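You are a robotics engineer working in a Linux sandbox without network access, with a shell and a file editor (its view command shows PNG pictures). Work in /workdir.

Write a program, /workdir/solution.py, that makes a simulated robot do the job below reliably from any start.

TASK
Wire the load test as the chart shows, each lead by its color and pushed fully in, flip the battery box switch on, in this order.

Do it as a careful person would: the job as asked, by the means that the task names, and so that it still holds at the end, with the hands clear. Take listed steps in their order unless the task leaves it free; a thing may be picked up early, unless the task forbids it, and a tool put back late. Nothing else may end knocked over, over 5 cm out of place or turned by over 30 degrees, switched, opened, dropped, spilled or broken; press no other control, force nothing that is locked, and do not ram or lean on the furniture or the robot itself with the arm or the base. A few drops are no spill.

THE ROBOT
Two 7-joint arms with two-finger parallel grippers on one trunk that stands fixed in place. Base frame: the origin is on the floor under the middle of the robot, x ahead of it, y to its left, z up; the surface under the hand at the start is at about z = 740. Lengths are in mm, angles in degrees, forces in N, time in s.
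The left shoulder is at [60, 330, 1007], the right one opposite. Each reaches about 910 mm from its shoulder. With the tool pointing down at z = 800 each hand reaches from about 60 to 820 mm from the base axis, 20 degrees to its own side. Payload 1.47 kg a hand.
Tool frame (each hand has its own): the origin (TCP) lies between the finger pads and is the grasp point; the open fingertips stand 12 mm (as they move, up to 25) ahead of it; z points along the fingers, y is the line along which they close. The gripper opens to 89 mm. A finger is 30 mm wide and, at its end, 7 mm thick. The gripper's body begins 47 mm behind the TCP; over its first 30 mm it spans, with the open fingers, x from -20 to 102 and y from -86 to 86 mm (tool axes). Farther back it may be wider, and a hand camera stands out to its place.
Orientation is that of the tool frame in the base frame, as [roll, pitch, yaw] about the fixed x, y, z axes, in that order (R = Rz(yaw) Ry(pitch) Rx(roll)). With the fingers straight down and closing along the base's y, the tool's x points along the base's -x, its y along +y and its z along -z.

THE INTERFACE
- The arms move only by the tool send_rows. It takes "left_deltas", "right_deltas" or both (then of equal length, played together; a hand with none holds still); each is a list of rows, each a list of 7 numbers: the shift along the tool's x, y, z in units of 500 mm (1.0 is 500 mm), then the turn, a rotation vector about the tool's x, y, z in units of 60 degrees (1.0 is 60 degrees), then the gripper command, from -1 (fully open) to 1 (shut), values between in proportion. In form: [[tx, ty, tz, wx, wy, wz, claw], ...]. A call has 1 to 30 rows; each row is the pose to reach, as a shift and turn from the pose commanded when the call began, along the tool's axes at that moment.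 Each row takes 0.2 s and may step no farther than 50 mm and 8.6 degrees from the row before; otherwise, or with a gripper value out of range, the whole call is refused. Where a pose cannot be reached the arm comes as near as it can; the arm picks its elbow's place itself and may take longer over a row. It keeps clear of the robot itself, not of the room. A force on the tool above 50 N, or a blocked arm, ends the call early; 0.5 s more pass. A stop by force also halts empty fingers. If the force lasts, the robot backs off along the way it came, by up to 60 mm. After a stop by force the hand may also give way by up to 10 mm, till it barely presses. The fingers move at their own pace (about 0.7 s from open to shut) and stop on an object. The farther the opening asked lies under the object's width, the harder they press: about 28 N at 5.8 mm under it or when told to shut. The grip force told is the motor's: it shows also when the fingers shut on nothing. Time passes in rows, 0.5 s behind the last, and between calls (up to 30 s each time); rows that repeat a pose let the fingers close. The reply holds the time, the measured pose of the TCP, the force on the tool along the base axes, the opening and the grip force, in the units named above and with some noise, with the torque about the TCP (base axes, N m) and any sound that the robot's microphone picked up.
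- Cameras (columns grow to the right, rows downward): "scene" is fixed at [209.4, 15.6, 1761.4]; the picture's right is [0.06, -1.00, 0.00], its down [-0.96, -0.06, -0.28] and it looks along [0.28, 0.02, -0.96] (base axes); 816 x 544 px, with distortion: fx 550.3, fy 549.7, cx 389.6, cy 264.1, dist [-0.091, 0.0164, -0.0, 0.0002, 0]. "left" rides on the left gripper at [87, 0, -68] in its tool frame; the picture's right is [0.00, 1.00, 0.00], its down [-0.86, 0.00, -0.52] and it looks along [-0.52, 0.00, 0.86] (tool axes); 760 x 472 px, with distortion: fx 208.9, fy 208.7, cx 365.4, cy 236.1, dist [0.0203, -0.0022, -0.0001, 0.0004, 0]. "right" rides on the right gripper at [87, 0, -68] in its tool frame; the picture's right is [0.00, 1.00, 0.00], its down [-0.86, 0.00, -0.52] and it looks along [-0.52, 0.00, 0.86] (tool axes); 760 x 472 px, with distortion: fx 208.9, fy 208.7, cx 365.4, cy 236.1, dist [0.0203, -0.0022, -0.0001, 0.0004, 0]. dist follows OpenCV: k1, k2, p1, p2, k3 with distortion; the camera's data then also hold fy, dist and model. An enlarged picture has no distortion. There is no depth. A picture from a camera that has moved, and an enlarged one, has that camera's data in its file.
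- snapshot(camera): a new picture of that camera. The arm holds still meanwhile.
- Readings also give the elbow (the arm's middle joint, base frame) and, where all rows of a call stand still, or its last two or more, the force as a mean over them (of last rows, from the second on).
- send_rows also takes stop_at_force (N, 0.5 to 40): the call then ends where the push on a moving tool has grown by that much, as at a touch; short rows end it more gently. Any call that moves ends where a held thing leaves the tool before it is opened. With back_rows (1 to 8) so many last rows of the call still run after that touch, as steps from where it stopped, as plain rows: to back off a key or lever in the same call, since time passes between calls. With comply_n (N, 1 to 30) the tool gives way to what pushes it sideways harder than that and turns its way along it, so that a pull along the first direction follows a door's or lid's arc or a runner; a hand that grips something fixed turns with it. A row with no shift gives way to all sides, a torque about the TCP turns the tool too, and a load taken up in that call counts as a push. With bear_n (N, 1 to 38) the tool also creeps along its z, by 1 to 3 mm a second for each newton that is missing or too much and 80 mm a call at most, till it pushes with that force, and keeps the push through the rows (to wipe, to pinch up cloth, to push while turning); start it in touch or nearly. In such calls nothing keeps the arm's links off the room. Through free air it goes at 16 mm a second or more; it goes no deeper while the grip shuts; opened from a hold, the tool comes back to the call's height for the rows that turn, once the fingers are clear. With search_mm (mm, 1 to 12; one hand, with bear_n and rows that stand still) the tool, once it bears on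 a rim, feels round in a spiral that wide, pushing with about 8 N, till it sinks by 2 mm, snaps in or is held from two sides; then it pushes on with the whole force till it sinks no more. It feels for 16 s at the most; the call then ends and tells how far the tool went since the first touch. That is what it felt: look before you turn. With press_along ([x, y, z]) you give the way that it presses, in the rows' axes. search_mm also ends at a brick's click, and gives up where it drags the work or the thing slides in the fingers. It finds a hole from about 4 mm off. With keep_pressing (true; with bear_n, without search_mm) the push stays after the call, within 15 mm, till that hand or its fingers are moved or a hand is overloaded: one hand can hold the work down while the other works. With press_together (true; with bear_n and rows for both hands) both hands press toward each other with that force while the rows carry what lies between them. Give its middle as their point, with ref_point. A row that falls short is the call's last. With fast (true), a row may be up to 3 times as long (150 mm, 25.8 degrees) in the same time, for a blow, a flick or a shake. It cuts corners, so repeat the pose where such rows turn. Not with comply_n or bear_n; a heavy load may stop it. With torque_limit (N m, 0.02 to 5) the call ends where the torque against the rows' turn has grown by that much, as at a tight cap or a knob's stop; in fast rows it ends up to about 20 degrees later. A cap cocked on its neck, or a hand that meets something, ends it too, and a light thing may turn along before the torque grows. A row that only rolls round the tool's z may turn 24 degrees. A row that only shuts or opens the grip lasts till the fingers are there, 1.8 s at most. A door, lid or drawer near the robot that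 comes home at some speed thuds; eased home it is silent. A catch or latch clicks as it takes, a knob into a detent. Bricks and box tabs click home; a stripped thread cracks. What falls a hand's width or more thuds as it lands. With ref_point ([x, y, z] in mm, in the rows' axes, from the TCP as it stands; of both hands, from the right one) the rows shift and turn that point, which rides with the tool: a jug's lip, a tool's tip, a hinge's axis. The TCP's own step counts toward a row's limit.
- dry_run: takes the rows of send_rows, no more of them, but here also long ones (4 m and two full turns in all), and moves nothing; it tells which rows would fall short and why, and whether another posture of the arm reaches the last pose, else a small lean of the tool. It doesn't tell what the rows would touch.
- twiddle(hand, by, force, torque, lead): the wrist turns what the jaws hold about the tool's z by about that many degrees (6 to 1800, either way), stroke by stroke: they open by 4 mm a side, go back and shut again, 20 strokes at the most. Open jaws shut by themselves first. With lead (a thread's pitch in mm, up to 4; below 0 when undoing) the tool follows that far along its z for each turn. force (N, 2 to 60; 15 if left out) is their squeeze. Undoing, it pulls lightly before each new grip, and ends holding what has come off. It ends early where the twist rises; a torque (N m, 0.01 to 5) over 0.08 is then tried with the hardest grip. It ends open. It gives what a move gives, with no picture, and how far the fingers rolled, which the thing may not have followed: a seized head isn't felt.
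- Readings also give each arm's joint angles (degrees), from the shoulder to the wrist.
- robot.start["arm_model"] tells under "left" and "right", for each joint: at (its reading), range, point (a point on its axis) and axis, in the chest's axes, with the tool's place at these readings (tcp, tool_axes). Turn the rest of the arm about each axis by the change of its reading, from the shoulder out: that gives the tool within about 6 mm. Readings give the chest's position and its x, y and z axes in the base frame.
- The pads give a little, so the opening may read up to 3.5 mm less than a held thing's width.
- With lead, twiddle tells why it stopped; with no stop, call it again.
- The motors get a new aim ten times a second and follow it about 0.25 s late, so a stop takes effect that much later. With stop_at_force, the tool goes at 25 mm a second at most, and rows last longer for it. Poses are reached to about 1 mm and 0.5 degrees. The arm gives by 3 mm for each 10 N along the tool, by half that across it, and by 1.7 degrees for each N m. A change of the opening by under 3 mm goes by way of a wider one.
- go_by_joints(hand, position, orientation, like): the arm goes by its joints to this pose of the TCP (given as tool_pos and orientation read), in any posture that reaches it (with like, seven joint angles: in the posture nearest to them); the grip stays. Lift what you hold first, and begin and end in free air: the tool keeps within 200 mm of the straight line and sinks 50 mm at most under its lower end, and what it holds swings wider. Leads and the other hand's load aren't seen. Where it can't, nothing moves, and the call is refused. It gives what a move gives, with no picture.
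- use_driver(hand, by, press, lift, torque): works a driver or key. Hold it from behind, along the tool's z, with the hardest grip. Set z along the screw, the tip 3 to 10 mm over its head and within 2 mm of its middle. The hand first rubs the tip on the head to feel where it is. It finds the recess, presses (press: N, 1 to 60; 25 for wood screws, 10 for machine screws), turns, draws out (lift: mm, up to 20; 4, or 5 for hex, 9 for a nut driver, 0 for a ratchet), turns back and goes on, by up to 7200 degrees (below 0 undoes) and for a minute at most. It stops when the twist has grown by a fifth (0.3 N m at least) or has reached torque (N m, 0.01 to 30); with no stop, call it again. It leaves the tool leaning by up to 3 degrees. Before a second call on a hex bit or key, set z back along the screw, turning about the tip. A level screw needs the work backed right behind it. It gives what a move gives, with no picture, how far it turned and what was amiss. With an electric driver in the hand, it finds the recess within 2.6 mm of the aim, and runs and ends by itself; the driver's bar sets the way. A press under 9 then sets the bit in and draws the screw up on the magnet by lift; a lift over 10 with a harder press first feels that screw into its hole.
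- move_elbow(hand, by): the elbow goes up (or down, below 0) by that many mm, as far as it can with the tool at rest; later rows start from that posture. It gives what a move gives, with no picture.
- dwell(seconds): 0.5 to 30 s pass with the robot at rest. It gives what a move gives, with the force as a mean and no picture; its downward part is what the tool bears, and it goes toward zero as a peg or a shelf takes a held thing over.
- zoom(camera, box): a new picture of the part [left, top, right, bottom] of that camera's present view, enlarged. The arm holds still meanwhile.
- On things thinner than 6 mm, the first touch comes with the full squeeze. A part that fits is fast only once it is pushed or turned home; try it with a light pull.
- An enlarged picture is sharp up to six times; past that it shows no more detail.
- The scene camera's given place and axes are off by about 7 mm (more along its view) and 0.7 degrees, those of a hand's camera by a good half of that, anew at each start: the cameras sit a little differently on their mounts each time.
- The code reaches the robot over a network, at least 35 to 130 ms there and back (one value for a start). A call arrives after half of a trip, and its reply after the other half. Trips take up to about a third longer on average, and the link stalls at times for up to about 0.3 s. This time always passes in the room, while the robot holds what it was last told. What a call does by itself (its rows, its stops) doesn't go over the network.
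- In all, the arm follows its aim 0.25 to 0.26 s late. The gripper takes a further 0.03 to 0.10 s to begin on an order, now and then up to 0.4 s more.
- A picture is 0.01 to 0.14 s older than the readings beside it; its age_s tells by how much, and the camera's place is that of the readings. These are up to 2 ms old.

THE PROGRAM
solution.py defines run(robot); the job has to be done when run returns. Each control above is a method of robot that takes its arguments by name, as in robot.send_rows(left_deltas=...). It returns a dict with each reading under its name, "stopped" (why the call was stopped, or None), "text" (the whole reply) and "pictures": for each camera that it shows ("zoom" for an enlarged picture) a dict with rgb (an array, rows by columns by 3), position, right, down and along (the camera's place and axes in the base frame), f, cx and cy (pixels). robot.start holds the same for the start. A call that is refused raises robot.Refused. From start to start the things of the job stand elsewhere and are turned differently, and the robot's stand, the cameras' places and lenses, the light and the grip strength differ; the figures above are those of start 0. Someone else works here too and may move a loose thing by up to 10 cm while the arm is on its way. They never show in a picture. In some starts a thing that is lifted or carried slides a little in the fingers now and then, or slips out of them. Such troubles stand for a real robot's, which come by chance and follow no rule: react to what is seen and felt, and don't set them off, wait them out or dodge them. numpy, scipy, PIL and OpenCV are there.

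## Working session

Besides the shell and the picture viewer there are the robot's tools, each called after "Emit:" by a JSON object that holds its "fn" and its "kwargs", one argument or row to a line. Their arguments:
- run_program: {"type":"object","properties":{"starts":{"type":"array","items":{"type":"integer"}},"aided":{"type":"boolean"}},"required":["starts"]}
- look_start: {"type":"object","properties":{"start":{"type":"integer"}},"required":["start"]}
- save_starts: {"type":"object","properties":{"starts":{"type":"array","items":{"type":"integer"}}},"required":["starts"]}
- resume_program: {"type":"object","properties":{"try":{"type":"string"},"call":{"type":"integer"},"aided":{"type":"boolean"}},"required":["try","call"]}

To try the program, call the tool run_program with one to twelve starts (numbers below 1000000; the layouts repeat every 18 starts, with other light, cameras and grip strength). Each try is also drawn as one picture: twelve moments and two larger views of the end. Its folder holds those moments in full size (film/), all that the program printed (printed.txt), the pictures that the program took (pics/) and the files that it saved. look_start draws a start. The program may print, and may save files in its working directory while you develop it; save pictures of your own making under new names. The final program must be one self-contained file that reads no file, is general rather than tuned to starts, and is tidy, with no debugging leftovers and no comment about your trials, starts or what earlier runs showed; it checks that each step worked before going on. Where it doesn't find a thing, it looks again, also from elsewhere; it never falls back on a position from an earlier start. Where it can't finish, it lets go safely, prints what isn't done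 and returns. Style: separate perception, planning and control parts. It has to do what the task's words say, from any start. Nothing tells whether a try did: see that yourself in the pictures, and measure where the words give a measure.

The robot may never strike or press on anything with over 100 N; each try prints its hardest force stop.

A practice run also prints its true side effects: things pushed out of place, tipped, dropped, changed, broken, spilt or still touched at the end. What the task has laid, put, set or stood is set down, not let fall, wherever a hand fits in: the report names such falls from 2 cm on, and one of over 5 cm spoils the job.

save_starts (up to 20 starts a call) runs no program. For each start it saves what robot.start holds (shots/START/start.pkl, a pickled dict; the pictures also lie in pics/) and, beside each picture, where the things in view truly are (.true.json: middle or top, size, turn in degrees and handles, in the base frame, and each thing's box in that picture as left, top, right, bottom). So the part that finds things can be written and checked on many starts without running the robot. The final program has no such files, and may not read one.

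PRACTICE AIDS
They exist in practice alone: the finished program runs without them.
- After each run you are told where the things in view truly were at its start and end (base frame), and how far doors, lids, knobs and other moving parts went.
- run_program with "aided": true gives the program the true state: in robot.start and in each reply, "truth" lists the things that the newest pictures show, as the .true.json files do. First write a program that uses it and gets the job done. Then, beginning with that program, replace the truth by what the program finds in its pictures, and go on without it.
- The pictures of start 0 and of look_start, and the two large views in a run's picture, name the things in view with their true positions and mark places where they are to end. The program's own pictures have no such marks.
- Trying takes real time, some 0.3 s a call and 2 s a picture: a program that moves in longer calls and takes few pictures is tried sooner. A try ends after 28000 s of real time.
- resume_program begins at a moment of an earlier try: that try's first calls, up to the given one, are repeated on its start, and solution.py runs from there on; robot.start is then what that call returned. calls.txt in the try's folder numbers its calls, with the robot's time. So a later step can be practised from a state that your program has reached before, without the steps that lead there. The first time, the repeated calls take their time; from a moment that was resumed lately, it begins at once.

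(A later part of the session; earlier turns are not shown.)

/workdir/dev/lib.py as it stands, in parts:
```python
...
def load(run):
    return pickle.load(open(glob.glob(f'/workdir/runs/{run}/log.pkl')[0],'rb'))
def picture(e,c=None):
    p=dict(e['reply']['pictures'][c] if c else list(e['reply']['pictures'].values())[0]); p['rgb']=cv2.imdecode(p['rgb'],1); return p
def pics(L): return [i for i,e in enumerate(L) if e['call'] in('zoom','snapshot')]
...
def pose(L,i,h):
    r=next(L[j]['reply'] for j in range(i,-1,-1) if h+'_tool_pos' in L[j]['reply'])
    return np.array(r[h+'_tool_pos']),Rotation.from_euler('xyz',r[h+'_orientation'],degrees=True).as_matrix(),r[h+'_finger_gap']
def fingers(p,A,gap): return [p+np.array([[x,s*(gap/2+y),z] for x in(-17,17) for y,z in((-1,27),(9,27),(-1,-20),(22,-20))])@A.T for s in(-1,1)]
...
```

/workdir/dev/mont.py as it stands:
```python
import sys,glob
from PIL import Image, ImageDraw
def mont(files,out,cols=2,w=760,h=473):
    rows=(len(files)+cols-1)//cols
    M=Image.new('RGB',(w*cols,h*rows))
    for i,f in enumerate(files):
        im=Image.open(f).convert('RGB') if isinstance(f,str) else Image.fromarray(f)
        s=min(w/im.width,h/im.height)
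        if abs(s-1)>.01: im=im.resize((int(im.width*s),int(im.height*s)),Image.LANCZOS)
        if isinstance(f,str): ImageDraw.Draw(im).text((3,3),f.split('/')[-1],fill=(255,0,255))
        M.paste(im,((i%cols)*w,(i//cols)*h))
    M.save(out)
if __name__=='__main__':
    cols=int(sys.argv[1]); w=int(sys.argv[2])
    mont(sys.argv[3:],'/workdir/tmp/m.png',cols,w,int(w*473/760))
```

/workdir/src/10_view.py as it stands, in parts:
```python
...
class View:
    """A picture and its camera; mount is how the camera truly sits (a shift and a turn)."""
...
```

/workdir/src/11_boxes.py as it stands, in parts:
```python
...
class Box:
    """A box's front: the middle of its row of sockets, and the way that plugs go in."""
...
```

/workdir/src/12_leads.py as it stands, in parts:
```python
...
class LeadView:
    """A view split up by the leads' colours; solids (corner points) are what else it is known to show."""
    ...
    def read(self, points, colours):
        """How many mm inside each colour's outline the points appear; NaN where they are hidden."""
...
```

```bash
cd /workdir && cat >> dev/lib.py <<'E'

def states(run): return pickle.load(open(f'/workdir/runs/{run}/states.pkl','rb'))
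def survey_at(L,S):
    I=[i for i in pics(L) if i<S['call']][-NV:]
    boxes={n:Box(n,*b) for n,b in S['boxes'].items()}
    return I,boxes,[LeadView(View(picture(L[i]),S['mounts'][L[i]['kw']['camera']]),[b.bulk for b in boxes.values()]+fingers(*pose(L,i,L[i]['kw']['camera']))) for i in I]
NV=6
def maps(run,ks=None,cols=3):
    F=sorted(glob.glob(f'/workdir/runs/{run}/map*.png')); F=[F[k] for k in ks] if ks else F
    mont([cv2.imread(f)[...,::-1].copy() for f in F],'/workdir/tmp/m.png',cols,594,280)
E
cat > tmp/c.py <<'E'
exec(open('/workdir/dev/lib.py').read())
run='009_start18'; L=load(run); S=states(run)
I,boxes,V=survey_at(L,S[0])
ims=[cv2.imread(f'/workdir/runs/{run}/map{k:02d}.png')[...,::-1].copy() for k in (0,1,5,7,8,11,13,14,15)]
for v in V[:3]:
    im=v.view.rgb.copy(); im[v.inside['black']>0]=(0,255,0); ims.append(im[60:420])
mont(ims,'/workdir/tmp/m.png',3,594,280)
E
python3 tmp/c.py
```

```text
(no output)
```

View /workdir/tmp/m.png

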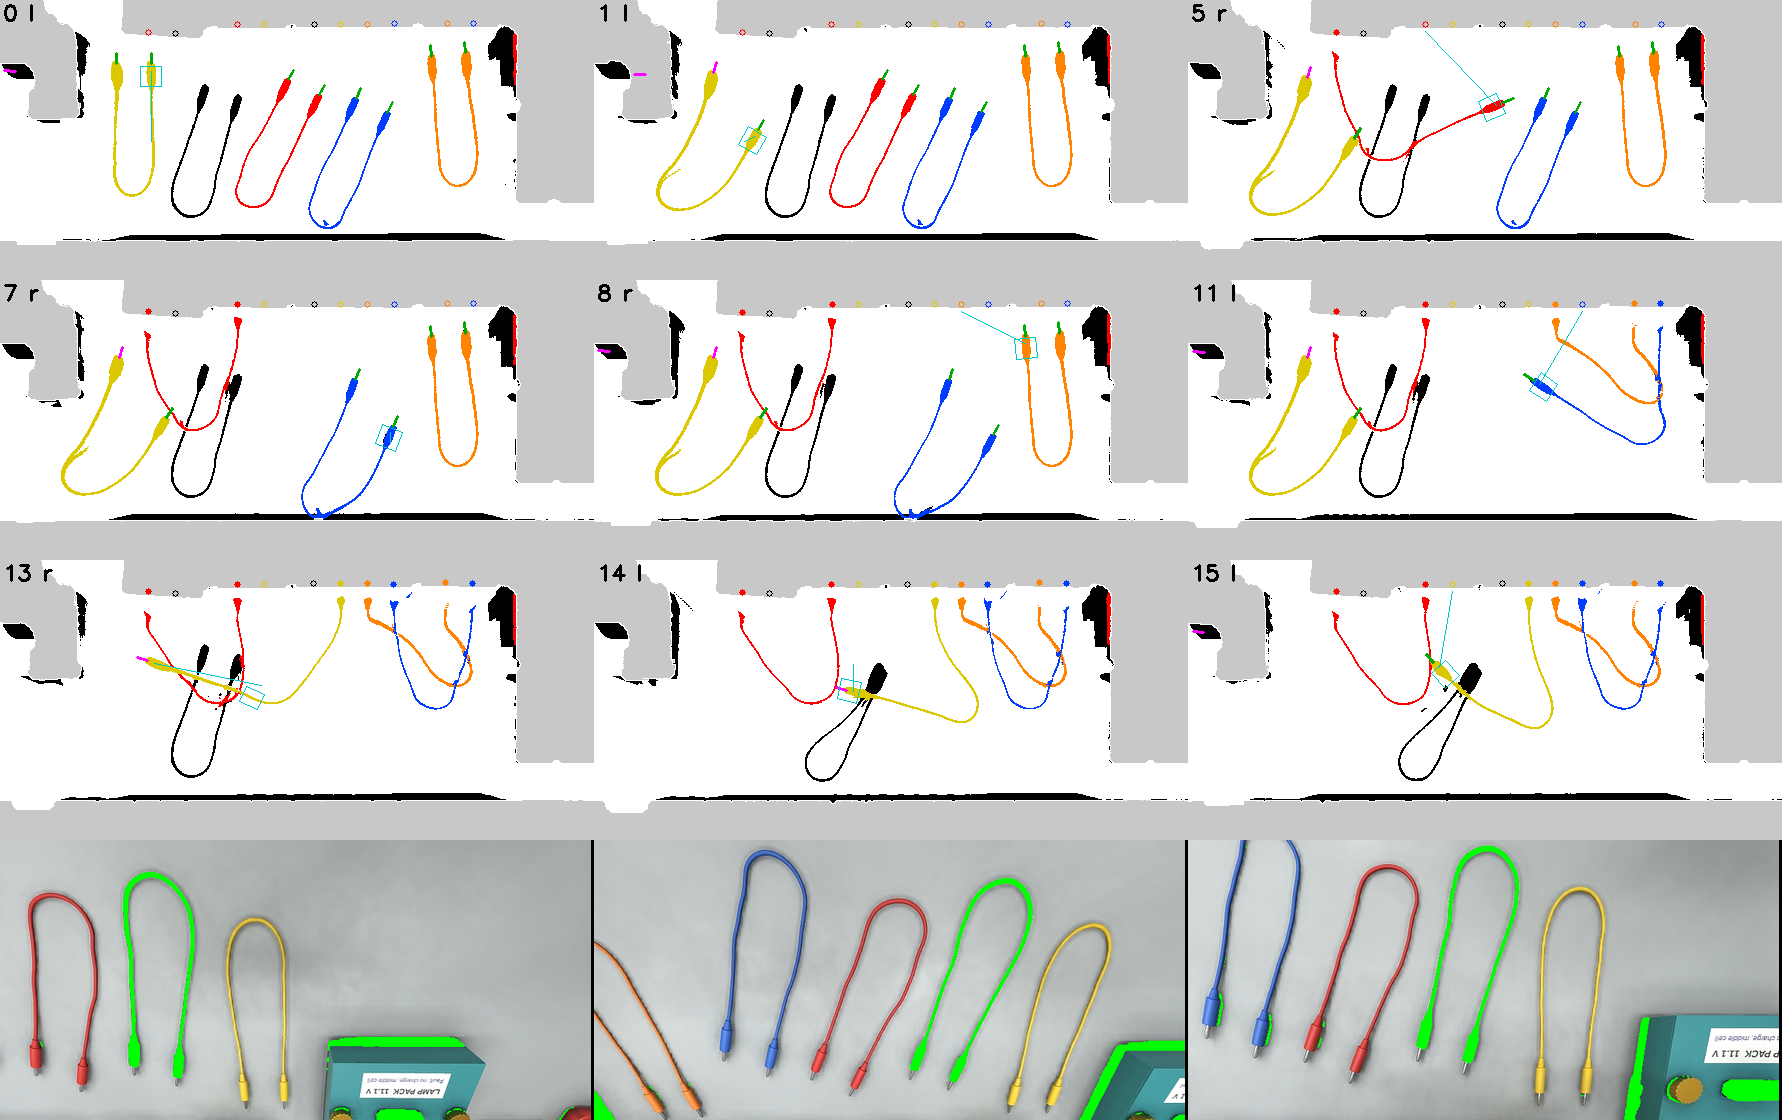

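```bash
cd /workdir && ls -la . src dev runs && wc -l src/*.py && cat src/00_head.py src/10_view.py
```

```text
.:
total 104
drwxr-xr-x  9 agent agent  4096 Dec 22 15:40 .
drwxr-xr-x 22 root  root   4096 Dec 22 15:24 ..
drwxr-xr-x  2 agent agent  4096 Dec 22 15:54 dev
drwxr-xr-x  2 agent agent  4096 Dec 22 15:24 pics
drwxr-xr-x 17 agent agent  4096 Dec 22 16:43 runs
drwxr-xr-x 30 agent agent  4096 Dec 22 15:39 shots
-rw-r--r--  1 agent agent 69543 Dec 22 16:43 solution.py
drwxr-xr-x  2 agent agent  4096 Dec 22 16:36 src
drwxr-xr-x  3 agent agent  4096 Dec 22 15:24 start0
drwxr-xr-x  2 agent agent  4096 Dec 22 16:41 tmp

dev:
total 52
drwxr-xr-x 2 agent agent 4096 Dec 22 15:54 .
drwxr-xr-x 9 agent agent 4096 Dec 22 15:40 ..
-rw-r--r-- 1 agent agent 2305 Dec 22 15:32 base.py
-rw-r--r-- 1 agent agent  897 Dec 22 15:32 e1.py
-rw-r--r-- 1 agent agent 1477 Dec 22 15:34 e2.py
-rw-r--r-- 1 agent agent 2494 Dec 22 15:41 e3.py
-rw-r--r-- 1 agent agent 3533 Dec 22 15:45 e4.py
-rw-r--r-- 1 agent agent 5377 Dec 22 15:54 e5.py
-rw-r--r-- 1 agent agent  978 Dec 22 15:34 geo.py
-rw-r--r-- 1 agent agent 2957 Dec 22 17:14 lib.py
-rw-r--r-- 1 agent agent  700 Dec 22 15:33 mont.py
-rw-r--r-- 1 agent agent 3304 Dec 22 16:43 wrap.py

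runs:
total 68
drwxr-xr-x 17 agent agent 4096 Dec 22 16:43 .
drwxr-xr-x  9 agent agent 4096 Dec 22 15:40 ..
drwxr-xr-x  4 agent agent 4096 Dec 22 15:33 002_start0
drwxr-xr-x  4 agent agent 4096 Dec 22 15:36 003_start9
drwxr-xr-x  4 agent agent 4096 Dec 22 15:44 005_start16
drwxr-xr-x  4 agent agent 4096 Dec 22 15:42 005_start3
drwxr-xr-x  4 agent agent 4096 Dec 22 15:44 005_start8
drwxr-xr-x  4 agent agent 4096 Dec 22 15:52 006_start9
drwxr-xr-x  4 agent agent 4096 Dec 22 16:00 007_start1
drwxr-xr-x  4 agent agent 4096 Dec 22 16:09 007_start13
drwxr-xr-x  4 agent agent 4096 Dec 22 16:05 007_start16
drwxr-xr-x  4 agent agent 4096 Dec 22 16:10 007_start18
drwxr-xr-x  4 agent agent 4096 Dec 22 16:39 008_start18
drwxr-xr-x  4 agent agent 4096 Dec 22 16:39 008_start21
drwxr-xr-x  4 agent agent 4096 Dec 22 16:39 008_start27
drwxr-xr-x  4 agent agent 4096 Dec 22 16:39 008_start31
drwxr-xr-x  4 agent agent 4096 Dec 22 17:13 009_start18

src:
total 88
drwxr-xr-x 2 agent agent  4096 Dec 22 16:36 .
drwxr-xr-x 9 agent agent  4096 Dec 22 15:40 ..
-rw-r--r-- 1 agent agent  4018 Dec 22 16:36 00_head.py
-rw-r--r-- 1 agent agent  3821 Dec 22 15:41 10_view.py
-rw-r--r-- 1 agent agent  9855 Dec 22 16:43 11_boxes.py
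-rw-r--r-- 1 agent agent 10364 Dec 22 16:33 12_leads.py
-rw-r--r-- 1 agent agent  2561 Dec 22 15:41 20_arm.py
-rw-r--r-- 1 agent agent 14147 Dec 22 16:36 21_plan.py
-rw-r--r-- 1 agent agent  4684 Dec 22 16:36 30_hand.py
-rw-r--r-- 1 agent agent  5536 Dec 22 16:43 31_eyes.py
-rw-r--r-- 1 agent agent  7829 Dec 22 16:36 32_work.py
-rw-r--r-- 1 agent agent  3424 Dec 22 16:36 39_run.py
  100 src/00_head.py
   77 src/10_view.py
  193 src/11_boxes.py
  201 src/12_leads.py
   50 src/20_arm.py
  265 src/21_plan.py
  111 src/30_hand.py
  101 src/31_eyes.py
  162 src/32_work.py
   77 src/39_run.py
 1337 total
"""Wire the converter load test as its chart shows, then switch the battery box on.

Lengths are in mm, angles in degrees, forces in N.  The parts of this file:
  1. the job and the measures of its things
  2. perception: pictures in, places out
  3. planning: places in, choices out
  4. control: the motions, and the checks that follow each of them
"""
from dataclasses import dataclass, field
from itertools import permutations, product

import cv2
import numpy as np
from scipy import ndimage
from scipy.optimize import least_squares, minimize
from scipy.spatial.transform import Rotation

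# ======================================================================================
# 1. The job and the measures of its things
# ======================================================================================

# The boxes, from the left, and their sockets, from the left, with the colour of each.
SOCKETS = {
    "battery": (("+", "red"), ("-", "black")),
    "ammeter": (("IN", "red"), ("OUT", "yellow")),
    "converter": (("IN-", "black"), ("IN+", "red"), ("OUT+", "red"), ("OUT-", "black")),
    "load": (("+", "red"), ("-", "black")),
}
CHART = {
    "red": (("battery", "+"), ("ammeter", "IN")),
    "black": (("battery", "-"), ("converter", "IN-")),
    "yellow": (("ammeter", "OUT"), ("converter", "IN+")),
    "orange": (("converter", "OUT+"), ("load", "+")),
    "blue": (("converter", "OUT-"), ("load", "-")),
}
COLOUR_OF = {socket: colour for colour, sockets in CHART.items() for socket in sockets}
BOX_WIDTH = {"battery": 113.0, "ammeter": 98.0, "converter": 168.0, "load": 108.0}
BOX_GAP = 25.0              # about this much lies between two boxes
SOCKET_PITCH = 40.0
SOCKET_HEIGHT = 42.0        # over the table
SWITCH_HEIGHT = 87.0
HOLE_RING, DISC_RADIUS = 2.8, 7.9

# A plug, measured from its middle toward its pin.
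PLUG_TAIL, PLUG_FRONT, PIN_TIP, PLUG_RADIUS = -27.0, 11.0, 27.0, 5.5
PLUG_PROFILE = ((-27.1, -27.0, -17.1, -17.0), (2.0, 2.6, 4.4, PLUG_RADIUS))     # its radius along it
CABLE_LENGTH = 340.0

TABLE = 740.0
UP = np.array([0.0, 0.0, 1.0])
SIDE = {"left": 1.0, "right": -1.0}
FULL_GAP = 89.0
FINGER_WIDTH, FINGER_REACH = 30.0, 25.2         # the tips of nearly shut fingers stand this far ahead of the TCP
TOOL_TILT = 8.0                                 # keeps the gripper's body off the boxes
GATE = 60.0                                     # a plug is lined up this far short of its seat
EDGE_MARGIN = 92.0                              # no plug is laid nearer to the table's edge
CLUTTER_HEIGHT = 56.0                           # of the other things on the table
HAND_CAMERA = np.array([87.0, 0.0, -68.0])      # in the tool's frame


def heading(yaw, pitch=0.0):
    """The unit vector that points to this side and this much upward."""
    yaw, pitch = np.radians([yaw, pitch])
    return np.array([np.cos(yaw) * np.cos(pitch), np.sin(yaw) * np.cos(pitch), np.sin(pitch)])


def yaw_of(vector):
    return float(np.degrees(np.arctan2(vector[1], vector[0])))


def wrap(angle):
    return (angle + 180.0) % 360.0 - 180.0


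def norm(vector):
    return np.linalg.norm(vector, axis=-1)


def tool_axes(yaw, tilt, roll=0.0):
    """A tool that points down, its camera looking toward yaw, its fingers tilted forward."""
    lean = Rotation.from_euler("ZXY", [yaw, roll, -tilt], degrees=True).as_matrix()
    return lean @ np.diag([-1.0, 1.0, -1.0])


def turn_matrix(rotation_vector):
    return cv2.Rodrigues(np.radians(np.asarray(rotation_vector, float)))[0]


def turn_vector(matrix):
    return Rotation.from_matrix(matrix).as_rotvec(degrees=True)


def between(start, end, stride, swing=7.0):
    """Poses on the straight way from start to end, no more than stride and swing apart."""
    shift, turn = end[0] - start[0], turn_vector(start[1].T @ end[1])
    count = int(max(1, np.ceil(norm(shift) / stride), np.ceil(norm(turn) / swing)))
    return [(start[0] + shift * part, start[1] @ turn_matrix(turn * part))
            for part in np.arange(1, count + 1) / count]


# ======================================================================================
# 2. Perception
# ======================================================================================

class View:
    """A picture and its camera; mount is how the camera truly sits (a shift and a turn)."""

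    def __init__(self, picture, mount=np.zeros(6)):
        self.picture, self.rgb = picture, np.asarray(picture["rgb"])
        given = np.stack([picture["right"], picture["down"], picture["along"]], axis=1)
        given = Rotation.from_matrix(given).as_matrix()
        self.place = np.asarray(picture["position"], float) + given @ mount[:3]
        self.axes = given @ turn_matrix(mount[3:])
        self.focal = np.array([picture["f"], picture.get("fy", picture["f"])], float)
        self.centre = np.array([picture["cx"], picture["cy"]], float)
        self.lens = np.asarray(picture.get("dist", np.zeros(5)), float)

    def _distorted(self, flat):
        k1, k2, p1, p2, k3 = self.lens
        x, y = flat[..., 0], flat[..., 1]
        r2 = np.minimum(x * x + y * y, 6.0)
        radial = 1 + r2 * (k1 + r2 * (k2 + r2 * k3))
        return np.stack([x * radial + 2 * p1 * x * y + p2 * (r2 + 2 * x * x),
                         y * radial + 2 * p2 * x * y + p1 * (r2 + 2 * y * y)], axis=-1)

    def pixels(self, points):
        local = (np.asarray(points, float) - self.place) @ self.axes
        flat = local[..., :2] / np.maximum(local[..., 2:], 1.0)
        return (self._distorted(flat) if self.lens.any() else flat) * self.focal + self.centre

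    def rays(self, pixels):
        seen = (np.asarray(pixels, float) - self.centre) / self.focal
        flat = seen
        for _ in range(8 if self.lens.any() else 0):
            flat = flat + seen - self._distorted(flat)
        ray = np.concatenate([flat, np.ones_like(flat[..., :1])], axis=-1) @ self.axes.T
        return ray / norm(ray)[..., None]

    def slide(self, points, origin, normal=UP):
        """The points, moved along their lines of sight into a plane."""
        ray = np.asarray(points, float) - self.place
        return self.place + ray * (((origin - self.place) @ normal) / (ray @ normal))[..., None]

    def shows(self, points):
        pixels = self.pixels(points)
        return np.all((pixels >= 0) & (pixels <= np.array(self.rgb.shape[1::-1]) - 1), axis=-1)

    def sample(self, points, image=None):
        """What the picture (or an image laid over it) holds at a 2-D array of points."""
        image = self.rgb if image is None else image
        pixels = self.pixels(points).astype(np.float32)
        return cv2.remap(image, pixels, None, cv2.INTER_LINEAR,
                         borderMode=cv2.BORDER_REPLICATE).astype(np.float32)


def lattice(origin, across, columns, down, rows):
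    """Points in a plane, as an array of rows by columns."""
    return origin + np.asarray(rows)[:, None, None] * down + np.asarray(columns)[None, :, None] * across


def peak_of(curves):
    """Where each curve (last axis) is highest, in fractions of an index."""
    index = np.clip(curves.argmax(axis=-1), 1, curves.shape[-1] - 2)
    before, top, after = (np.take_along_axis(curves, (index + k)[..., None], -1)[..., 0] for k in (-1, 0, 1))
    return index + np.clip(0.5 * (after - before) / np.maximum(2 * top - before - after, 1e-6), -1, 1)


def colour_masks(rgb):
    """For each lead's colour but black, the pixels that have it."""
    hue, saturation, value = np.moveaxis(cv2.cvtColor(np.float32(rgb) / 255, cv2.COLOR_RGB2HSV), -1, 0)
    vivid = (saturation > 0.38) & (saturation * value > 0.09)
    return {"red": vivid & ((hue > 340) | (hue < 12)),
            "orange": vivid & (hue >= 12) & (hue < 36),
            "yellow": vivid & (hue >= 36) & (hue < 68),
            "blue": vivid & (hue > 205) & (hue < 245)}
```

```bash
cd /workdir && cat src/11_boxes.py
```

```text
# ---- The boxes -------------------------------------------------------------------------

@dataclass
class Box:
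    """A box's front: the middle of its row of sockets, and the way that plugs go in."""
    name: str
    middle: np.ndarray
    yaw: float

    @property
    def inward(self):
        return heading(self.yaw)

    @property
    def leftward(self):
        return heading(self.yaw + 90)

    @property
    def sockets(self):
        count = len(SOCKETS[self.name])
        return self.middle + np.outer((count - 1) / 2 - np.arange(count), self.leftward) * SOCKET_PITCH

    def socket(self, label):
        return self.sockets[[name for name, _ in SOCKETS[self.name]].index(label)]

    def front(self, margin):
        """The corners of the part of the front that lies within margin of the sockets."""
        return np.array([end + self.leftward * side * margin + UP * rise * margin
                         for end, side in zip(self.sockets[[0, -1]], (1, -1)) for rise in (-1, 1)])

    @property
    def bulk(self):
        """The corners of a block that holds the box."""
        half = BOX_WIDTH[self.name] / 2 + 4
        return np.array([self.middle + self.inward * depth + self.leftward * side + UP * rise
                         for depth in (-4, 100) for side in (-half, half) for rise in (-SOCKET_HEIGHT, 90)])

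    def neighbour(self, name):
        """Where the next box to the right is to be expected."""
        step = (BOX_WIDTH[self.name] + BOX_WIDTH[name]) / 2 + BOX_GAP
        return Box(name, self.middle - heading(90) * step, 0.0)


def yellow_boxes(view):
    """Rough fronts of the large yellow things in a view, the nearest first."""
    cell = 4.0
    points = lattice(UP * TABLE, heading(90), np.arange(-700, 700, cell), heading(0), np.arange(200, 1000, cell))
    yellow = colour_masks(view.sample(points))["yellow"] & view.shows(points)
    labels, count = ndimage.label(ndimage.binary_opening(yellow, np.ones((7, 7))))
    fronts = []
    for label in range(1, count + 1):
        blob = points[labels == label]
        if len(blob) * cell ** 2 > 4000:
            foot = blob[blob[:, 0] < blob[:, 0].min() + 25]
            fronts.append(Box("battery", foot.mean(axis=0) + [-15.0, 0.0, SOCKET_HEIGHT], 0.0))
    return sorted(fronts, key=lambda box: box.middle[0])


def socket_pattern(cell):
    """How a socket looks in blue light (two bright rings), and the radius of each cell."""
    steps = np.arange(-round(9 / cell), round(9 / cell) + 1) * cell
    radius = np.hypot(*np.meshgrid(steps, steps))
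    rings = 0.6 * np.exp(-((radius - HOLE_RING) / 0.7) ** 2) + np.exp(-((radius - DISC_RADIUS - 0.4) / 0.8) ** 2)
    return np.float32(rings), radius


def disc_centre(view, point, leftward):
    """The centre of the socket's disc near a point, by its rim; None where there is no rim."""
    angles, radii = np.linspace(0, 2 * np.pi, 48, endpoint=False), np.arange(5.6, 10.4, 0.1)
    spokes = np.outer(np.cos(angles), leftward) + np.outer(np.sin(angles), UP)
    terms = np.stack([np.cos(angles), np.sin(angles), np.cos(2 * angles), np.sin(2 * angles),
                      np.ones_like(angles)], axis=1)
    for _ in range(2):
        blue = view.sample(point + spokes[:, None] * radii[None, :, None])[..., 2]
        rim = radii[0] + 0.1 * peak_of(ndimage.gaussian_filter1d(blue, 2.5, axis=1, order=1))
        miss = rim - np.median(rim)
        for slack in (1.0, 0.5, 0.25, 0.15):
            weight = 1 / (1 + (miss / slack) ** 2)
            shape = np.linalg.lstsq(terms * weight[:, None], rim * weight, rcond=None)[0]
            miss = rim - terms @ shape
        point = point + shape[0] * leftward + shape[1] * UP
    return point if np.mean(np.abs(miss) < 0.25) > 0.85 else None


def disc_colour(view, point, leftward):
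    angles = np.linspace(0, 2 * np.pi, 24, endpoint=False)
    ring = point + 5.4 * (np.outer(np.cos(angles), leftward) + np.outer(np.sin(angles), UP))
    masks = colour_masks(view.sample(ring[None]))
    return next((colour for colour in ("yellow", "red") if masks[colour].mean() > 0.8), "black")


def find_box(view, guess, margin):
    """The box whose sockets lie within margin of the guess, with their pixels; or None."""
    planes = (Box(guess.name, guess.middle + guess.inward * depth, guess.yaw + turn)
              for turn, depth in product((0, 12, -12), (0, 18, -18, 36, -36)))
    return next(filter(None, (box_in_plane(view, plane, margin) for plane in planes)), None)


def box_in_plane(view, guess, margin):
    cell, reach = 0.3, margin + 10
    half = norm(guess.sockets[0] - guess.middle) + reach
    points = lattice(guess.middle, guess.leftward, np.arange(-half, half, cell), UP, np.arange(-reach, reach, cell))
    rings, radius = socket_pattern(cell)
    match = cv2.matchTemplate(view.sample(points)[..., 2], rings, cv2.TM_CCOEFF_NORMED,
                              mask=np.float32(radius < DISC_RADIUS + 0.8))
    match = np.pad(np.nan_to_num(match, posinf=0, neginf=0), len(rings) // 2)
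    peaks = np.argwhere((match == ndimage.maximum_filter(match, 25)) & (match > 0.25))
    discs = []
    for row, column in sorted(peaks, key=lambda peak: -match[tuple(peak)])[:16]:
        centre = disc_centre(view, points[row, column], guess.leftward)
        if centre is not None and view.shows(centre):
            discs.append((view.slide(centre, guess.middle), disc_colour(view, centre, guess.leftward)))
    choices = [[place for place, colour in discs if colour == wanted] for _, wanted in SOCKETS[guess.name]]
    for places in map(np.array, product(*choices)):
        box = Box(guess.name, places.mean(axis=0), wrap(yaw_of(places[0] - places[-1]) - 90))
        if norm(box.sockets - places).max() < 1.2 * len(places) and abs(wrap(box.yaw - guess.yaw)) < 30:
            return box, view.pixels(places)
    return None


def calibrate(sightings, boxes):
    """Fit a hand camera's mount and the boxes to sightings (picture, box name, socket pixels)."""
    names = sorted({name for _, name, _ in sightings})

    def unpack(values):
        return values[:6], {name: Box(name, np.array([x, y, TABLE + SOCKET_HEIGHT]), yaw)
                            for name, (x, y, yaw) in zip(names, values[6:].reshape(-1, 3))}

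    def misses(values):
        mount, fitted = unpack(values)
        terms = [mount / [4, 4, 4, 0.5, 0.5, 0.5]]
        for picture, name, pixels in sightings:
            view, sockets = View(picture, mount), fitted[name].sockets
            miss = (view.pixels(sockets) - pixels) / view.focal * norm(sockets - view.place)[:, None]
            terms += [miss.mean(axis=0) / 0.15, (miss - miss.mean(axis=0)).ravel() / 0.04]
        return np.concatenate(terms)

    first = np.concatenate([np.zeros(6)] + [[*boxes[name].middle[:2], boxes[name].yaw] for name in names])
    fit = least_squares(misses, first, loss="soft_l1", f_scale=2.0)
    return (*unpack(fit.x), float(np.sqrt(np.mean(fit.fun ** 2))))


def print_on_front(view, box, margin=0.0):
    """The lines printed on a box's front, as if seen from straight ahead, and the place of each cell."""
    half = BOX_WIDTH[box.name] / 2 - 9 + margin
    points = lattice(box.middle, box.leftward, np.arange(-half, half, 0.5), UP, np.arange(-32 - margin, 26 + margin, 0.5))
    light = np.log(view.sample(points) + 20)
    lines = cv2.GaussianBlur(light, (0, 0), 1.6) - cv2.GaussianBlur(light, (0, 0), 5.0)
    return lines / np.sqrt(cv2.GaussianBlur(lines ** 2, (0, 0), 8.0).mean(axis=-1, keepdims=True) + 0.002), points


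def follow_box(view, box, known_print, margin, turns):
    """Where a box stands now, by the print on its front, and how well that matches."""
    def best_at(yaw):
        turned = Box(box.name, box.middle, yaw)
        match = cv2.matchTemplate(print_on_front(view, turned, margin)[0], known_print, cv2.TM_CCORR_NORMED)
        row, column = np.unravel_index(match.argmax(), match.shape)
        seen = box.middle + (peak_of(match[row]) / 2 - margin) * turned.leftward \
            + (peak_of(match[:, column]) / 2 - margin) * UP
        return Box(box.name, view.slide(seen, box.middle), yaw), float(match.max())

    for turns, next_margin in ((turns, 6.0), (np.arange(-4, 5, 2), 3.0)):
        box, _ = max((best_at(box.yaw + turn) for turn in turns), key=lambda fit: fit[1])
        margin = next_margin
    matches = np.array([best_at(box.yaw + turn)[1] for turn in range(-2, 3)])
    return best_at(box.yaw + peak_of(matches) - 2)


def find_socket(view, point, leftward, margin=6.0):
    """The hole near a point, by the ring printed round it, in the plane of the front; or None."""
    cell = 0.15
    rings, radius = socket_pattern(cell)
    steps = np.arange(-margin - 9, margin + 9, cell)
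    blue = view.sample(lattice(point, leftward, steps, UP, steps))[..., 2]
    match = cv2.matchTemplate(blue, rings, cv2.TM_CCOEFF_NORMED, mask=np.float32(radius < 4.6))
    match = np.nan_to_num(match, posinf=0, neginf=0)
    row, column = np.array(np.unravel_index(match.argmax(), match.shape)) + len(rings) // 2
    return point + steps[column] * leftward + steps[row] * UP if match.max() > 0.45 else None


def find_switch(view, battery):
    """The middle of the rocker, the dark patch on the battery box's top; or None."""
    cell = 0.4
    points = lattice(battery.middle + UP * (SWITCH_HEIGHT - SOCKET_HEIGHT), battery.leftward,
                     np.arange(-40, 40, cell), battery.inward, np.arange(4, 60, cell))
    brightness = view.sample(points).max(axis=-1)
    dark = ndimage.binary_fill_holes(brightness < 0.55 * np.median(brightness))
    labels, count = ndimage.label(wide_parts(dark, 4 / cell))
    patches = [points[labels == label] for label in range(1, count + 1)]
    patches = [patch for patch in patches if 200 < len(patch) * cell ** 2 < 900]
    return patches[0].mean(axis=0) if len(patches) == 1 else None
```

```bash
cd /workdir && cat src/12_leads.py
```

```text
# ---- The leads -------------------------------------------------------------------------

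@dataclass(eq=False)
class Plug:
    """A plug: its middle, and the way that its pin points."""
    colour: str
    centre: np.ndarray
    yaw: float
    pitch: float = 0.0

    @property
    def axis(self):
        return heading(self.yaw, self.pitch)

    def at(self, along):
        return self.centre + np.multiply.outer(along, self.axis)

    def outline(self, eye):
        """Points on the outline of the plug's coloured part, as it is seen from eye."""
        side = np.cross(self.axis, eye - self.centre)
        side /= norm(side)
        near = np.cross(side, self.axis) * np.sign((self.at(PLUG_FRONT) - eye) @ self.axis)
        along = np.array([-29, -26, -24, -22, -20, -14, -11, -8, -5, -2, 1, 4, 7, 9.0])
        flank = np.outer(np.interp(along, *PLUG_PROFILE), side)
        angles = np.radians([-60, -48, -36, -24, 24, 36, 48, 60])
        rim = PLUG_RADIUS * (np.outer(np.cos(angles), near) + np.outer(np.sin(angles), side))
        return np.concatenate([self.at(along) + flank, self.at(along) - flank, self.at(PLUG_FRONT) + rim])


def table_colour(rgb):
    pixels = np.float32(rgb[::4, ::4]).reshape(-1, 3)
    grey = pixels[pixels.min(axis=1) >= 0.7 * pixels.max(axis=1)]
    return np.median(grey[grey.mean(axis=1) >= 0.6 * np.percentile(grey.mean(axis=1), 90)], axis=0)


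def depth_in(mask):
    """How many cells each cell of a mask lies from its edge."""
    return np.clip(cv2.distanceTransform(np.uint8(mask), cv2.DIST_L2, 5) - 0.5, 0, 500)


def wide_parts(mask, radius):
    """The parts of a mask that a disc of this radius fits in."""
    return mask & grown(depth_in(mask) >= radius, radius + 2)


def grown(mask, radius):
    return depth_in(~mask) < radius


class LeadView:
    """A view split up by the leads' colours; solids (corner points) are what else it is known to show."""

    def __init__(self, view, solids):
        self.view = view
        millimetre = view.focal[0] / (view.place[2] - TABLE)
        balanced = cv2.GaussianBlur(np.float32(view.rgb), (0, 0), 0.6) / table_colour(view.rgb)
        most, least = balanced.max(axis=-1), balanced.min(axis=-1)
        grey = least > 0.62 * most - 0.03
        black = grey & (most < 0.6) & grown(grey & (most < 0.43), 1.0)
        masks = {**colour_masks(balanced * 170), "black": ~grown(~grown(black, 1.5 * millimetre), 1.5 * millimetre)}
        solid = np.zeros(most.shape, np.uint8)
        for corners in solids:
            cv2.fillConvexPoly(solid, cv2.convexHull(np.int32(view.pixels(corners).clip(-9999, 9999))), 1)
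        masks = {colour: cv2.medianBlur(np.uint8(mask), 3) > solid for colour, mask in masks.items()}
        thin = {colour: mask & ~wide_parts(mask, 10 * millimetre) for colour, mask in masks.items()}
        self.inside = {}
        for colour, mask in masks.items():
            hidden = np.any([solid] + [thin[other] for other in masks if other != colour], axis=0)
            self.inside[colour] = np.where(grown(hidden, 1.0), np.nan, depth_in(mask) - depth_in(~mask))
        self.bare = np.float32((most > 0.56) & (least > 0.7 * most) & (solid == 0))

    def read(self, points, colours):
        """How many mm inside each colour's outline the points appear; NaN where they are hidden."""
        view = self.view
        pixels = np.float32(view.pixels(points))
        scale = np.float32((points - view.place) @ view.axes[:, 2] / view.focal[0])
        return scale * np.array([cv2.remap(self.inside[colour], pixels, None, cv2.INTER_LINEAR, borderValue=np.nan)
                                 for colour in colours])


def fit_plug(views, guess, slack=(20.0, 20.0, 4.0, 40.0, 8.0)):
    """The plug whose outline best fits the views, and the share of its outline that they bear out.

    slack tells how far x, y, z, yaw and pitch may well be from the guess."""
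    first = np.array([*guess.centre, guess.yaw, guess.pitch, 0.0])

    def misses(values):
        plug = Plug(guess.colour, values[:3], *values[3:5])
        return np.concatenate([view.read(plug.outline(view.view.place)[None], [plug.colour]).ravel()
                               for view in views]) - values[5]

    def terms(change):
        return np.concatenate([np.nan_to_num(misses(first + change)) / 0.5, change / [*slack, 0.3]])

    def rates(change):
        return np.stack([terms(change + step) - terms(change - step) for step in 0.2 * np.eye(6)], axis=1) / 0.4

    values = first + least_squares(terms, np.zeros(6), rates, loss="cauchy", max_nfev=25).x
    miss = misses(values)
    borne_out = np.sum(np.abs(miss) < 0.9) / max(np.sum(np.isfinite(miss)), 0.6 * len(miss) / len(views))
    return Plug(guess.colour, values[:3], wrap(values[3]), values[4]), borne_out


def held_plug(view, plug):
    """A plug between the fingers, moved along and across itself to where its front rim shows."""
    rgb = np.float32(view.rgb)
    image = -np.log(rgb.max(axis=-1) + 15) if plug.colour == "black" else np.float32(colour_masks(rgb)[plug.colour])
    image = cv2.GaussianBlur(image, (0, 0), 1.5)
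    shifts = lattice(np.zeros(3), heading(plug.yaw + 90), np.arange(-3, 3.1, 0.15), plug.axis, np.arange(-14, 14, 0.2))
    rim, match = plug.outline(view.place)[-8:], 0.0
    for point in rim:
        outward = (point - plug.at(PLUG_FRONT)) / PLUG_RADIUS
        for step, weight in ((-2.0, 0.3), (-0.3, 0.7), (0.3, -0.7), (1.0, -0.3)):
            match = match + weight * view.sample(point + step * outward + shifts, image) / len(rim)
    if match.max() < 0.25:
        return None
    return Plug(plug.colour, plug.centre + shifts.reshape(-1, 3)[match.argmax()], plug.yaw, plug.pitch)


class Relief:
    """The table from above, carved out of several views: where each lead runs, and how high."""

    CELL = 1.5

    def __init__(self, views, low, high):
        self.views, self.low = views, np.array([low[0], low[1], TABLE])
        self.points = lattice(self.low, heading(90), np.arange(0, high[1] - low[1], self.CELL),
                              heading(0), np.arange(0, high[0] - low[0], self.CELL))
        girth = np.full((len(CHART), *self.points.shape[:2]), -9.0, np.float32)
        height = np.zeros_like(girth)
        for level in np.arange(2.0, 64.0, 3.5):
            inside = np.array([view.read(self.points + UP * level, CHART) for view in views])
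            count = np.isfinite(inside).sum(axis=0)
            votes = np.nansum(np.clip(np.minimum(inside, 2.5 * inside), -9, 6), axis=0)
            here = np.where(count >= 2, votes / np.maximum(count, 1) - 0.004 * level, -9)
            height[here > girth] = level
            girth = np.float32(np.maximum(girth, here))
        self.girth, self.height = dict(zip(CHART, girth)), dict(zip(CHART, height))
        bare = np.any([view.view.shows(self.points) & (view.view.sample(self.points, view.bare) > 0.5)
                       for view in views], axis=0)
        labels, _ = ndimage.label(wide_parts(~wide_parts(~bare, 13 / self.CELL), 25 / self.CELL))
        table = labels == np.bincount(labels[labels > 0], minlength=2).argmax()
        self.room = depth_in(table) * self.CELL
        self.edge = self.low[0] + np.median(table.argmax(axis=0)) * self.CELL
        self.clutter = ~table & (self.points[..., 0] > self.edge + 30)

    def at(self, image, points):
        """What one of the maps holds under these points."""
        cells = np.rint((np.asarray(points)[..., :2] - self.low[:2]) / self.CELL).astype(int)
        cells = np.clip(cells, 0, np.array(image.shape) - 1)
        return image[cells[..., 0], cells[..., 1]]

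    def cloud(self, colour):
        """Points that cover a lead; specks are left out."""
        mask = (self.girth[colour] > 0.2) & (self.room > 2)
        labels, count = ndimage.label(grown(mask, 1.0))
        strength = ndimage.sum_labels(self.girth[colour] * mask, labels, range(count + 1))
        return (self.points + self.height[colour][..., None] * UP)[mask & (strength[labels] > 60)]

    def plugs(self, colour, count, seated):
        """Up to count loose plugs of a colour; seated are the plugs that are in their sockets."""
        girth = cv2.GaussianBlur(self.girth[colour].clip(0, None), (0, 0), 1.0) * (self.room > 6)
        peaks = np.argwhere((girth == ndimage.maximum_filter(girth, 9)) & (girth > 2.4))
        taken = [plug for plug in seated if plug.colour == colour]

        def apart(place, slack):
            return all(norm(place - other.at(np.arange(-35.0, 8.0))).min() > slack for other in taken)

        places = [self.points[cell] + UP * max(self.height[colour][cell], PLUG_RADIUS)
                  for cell in sorted(map(tuple, peaks), key=lambda peak: -girth[peak])]
        fits = []
        for place in [place for place in places if apart(place, 16)][:6]:
            rods = [Plug(colour, place + heading(yaw) * shift, yaw)
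                    for yaw in range(0, 180, 6) for shift in range(-12, 13, 3)]
            rod = max(rods, key=lambda rod: self.at(girth, rod.at(np.arange(-15.0, 16.0))).sum())
            fits += [fit_plug(self.views, Plug(colour, rod.centre + 5 * heading(yaw), yaw))
                     for yaw in (rod.yaw, rod.yaw - 180)]
        found = []
        for plug, borne_out in sorted(fits, key=lambda fit: -fit[1]):
            if borne_out > 0.62 and apart(plug.at(-5.0), 8) and self.at(self.room, plug.at(-5.0)) > 6:
                plug.q = borne_out
                found.append(plug)
                taken.append(plug)
        return found[:count]

    def trace(self, plug, length, step=4.0):
        """Places along the cable behind a plug, each with the way toward the plug."""
        girth, turns = self.girth[plug.colour].clip(-3, 2), np.arange(-24, 25, 3)
        place, yaw, track = plug.at(PLUG_TAIL), plug.yaw, []
        for _ in range(int(length / step)):
            ways = np.array([heading(yaw + turn) for turn in turns])
            merit = self.at(girth, place - ways[:, None] * np.arange(2.0, 14.0)[:, None]).mean(axis=1)
            if merit.max() < -0.5:
                break
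            yaw += turns[np.argmax(merit - 0.0015 * turns ** 2)]
            place = place - heading(yaw) * step
            place[2] += np.clip(TABLE + self.at(self.height[plug.colour], place) - place[2], -1.5, 1.5)
            track.append((place, yaw))
        return track
```

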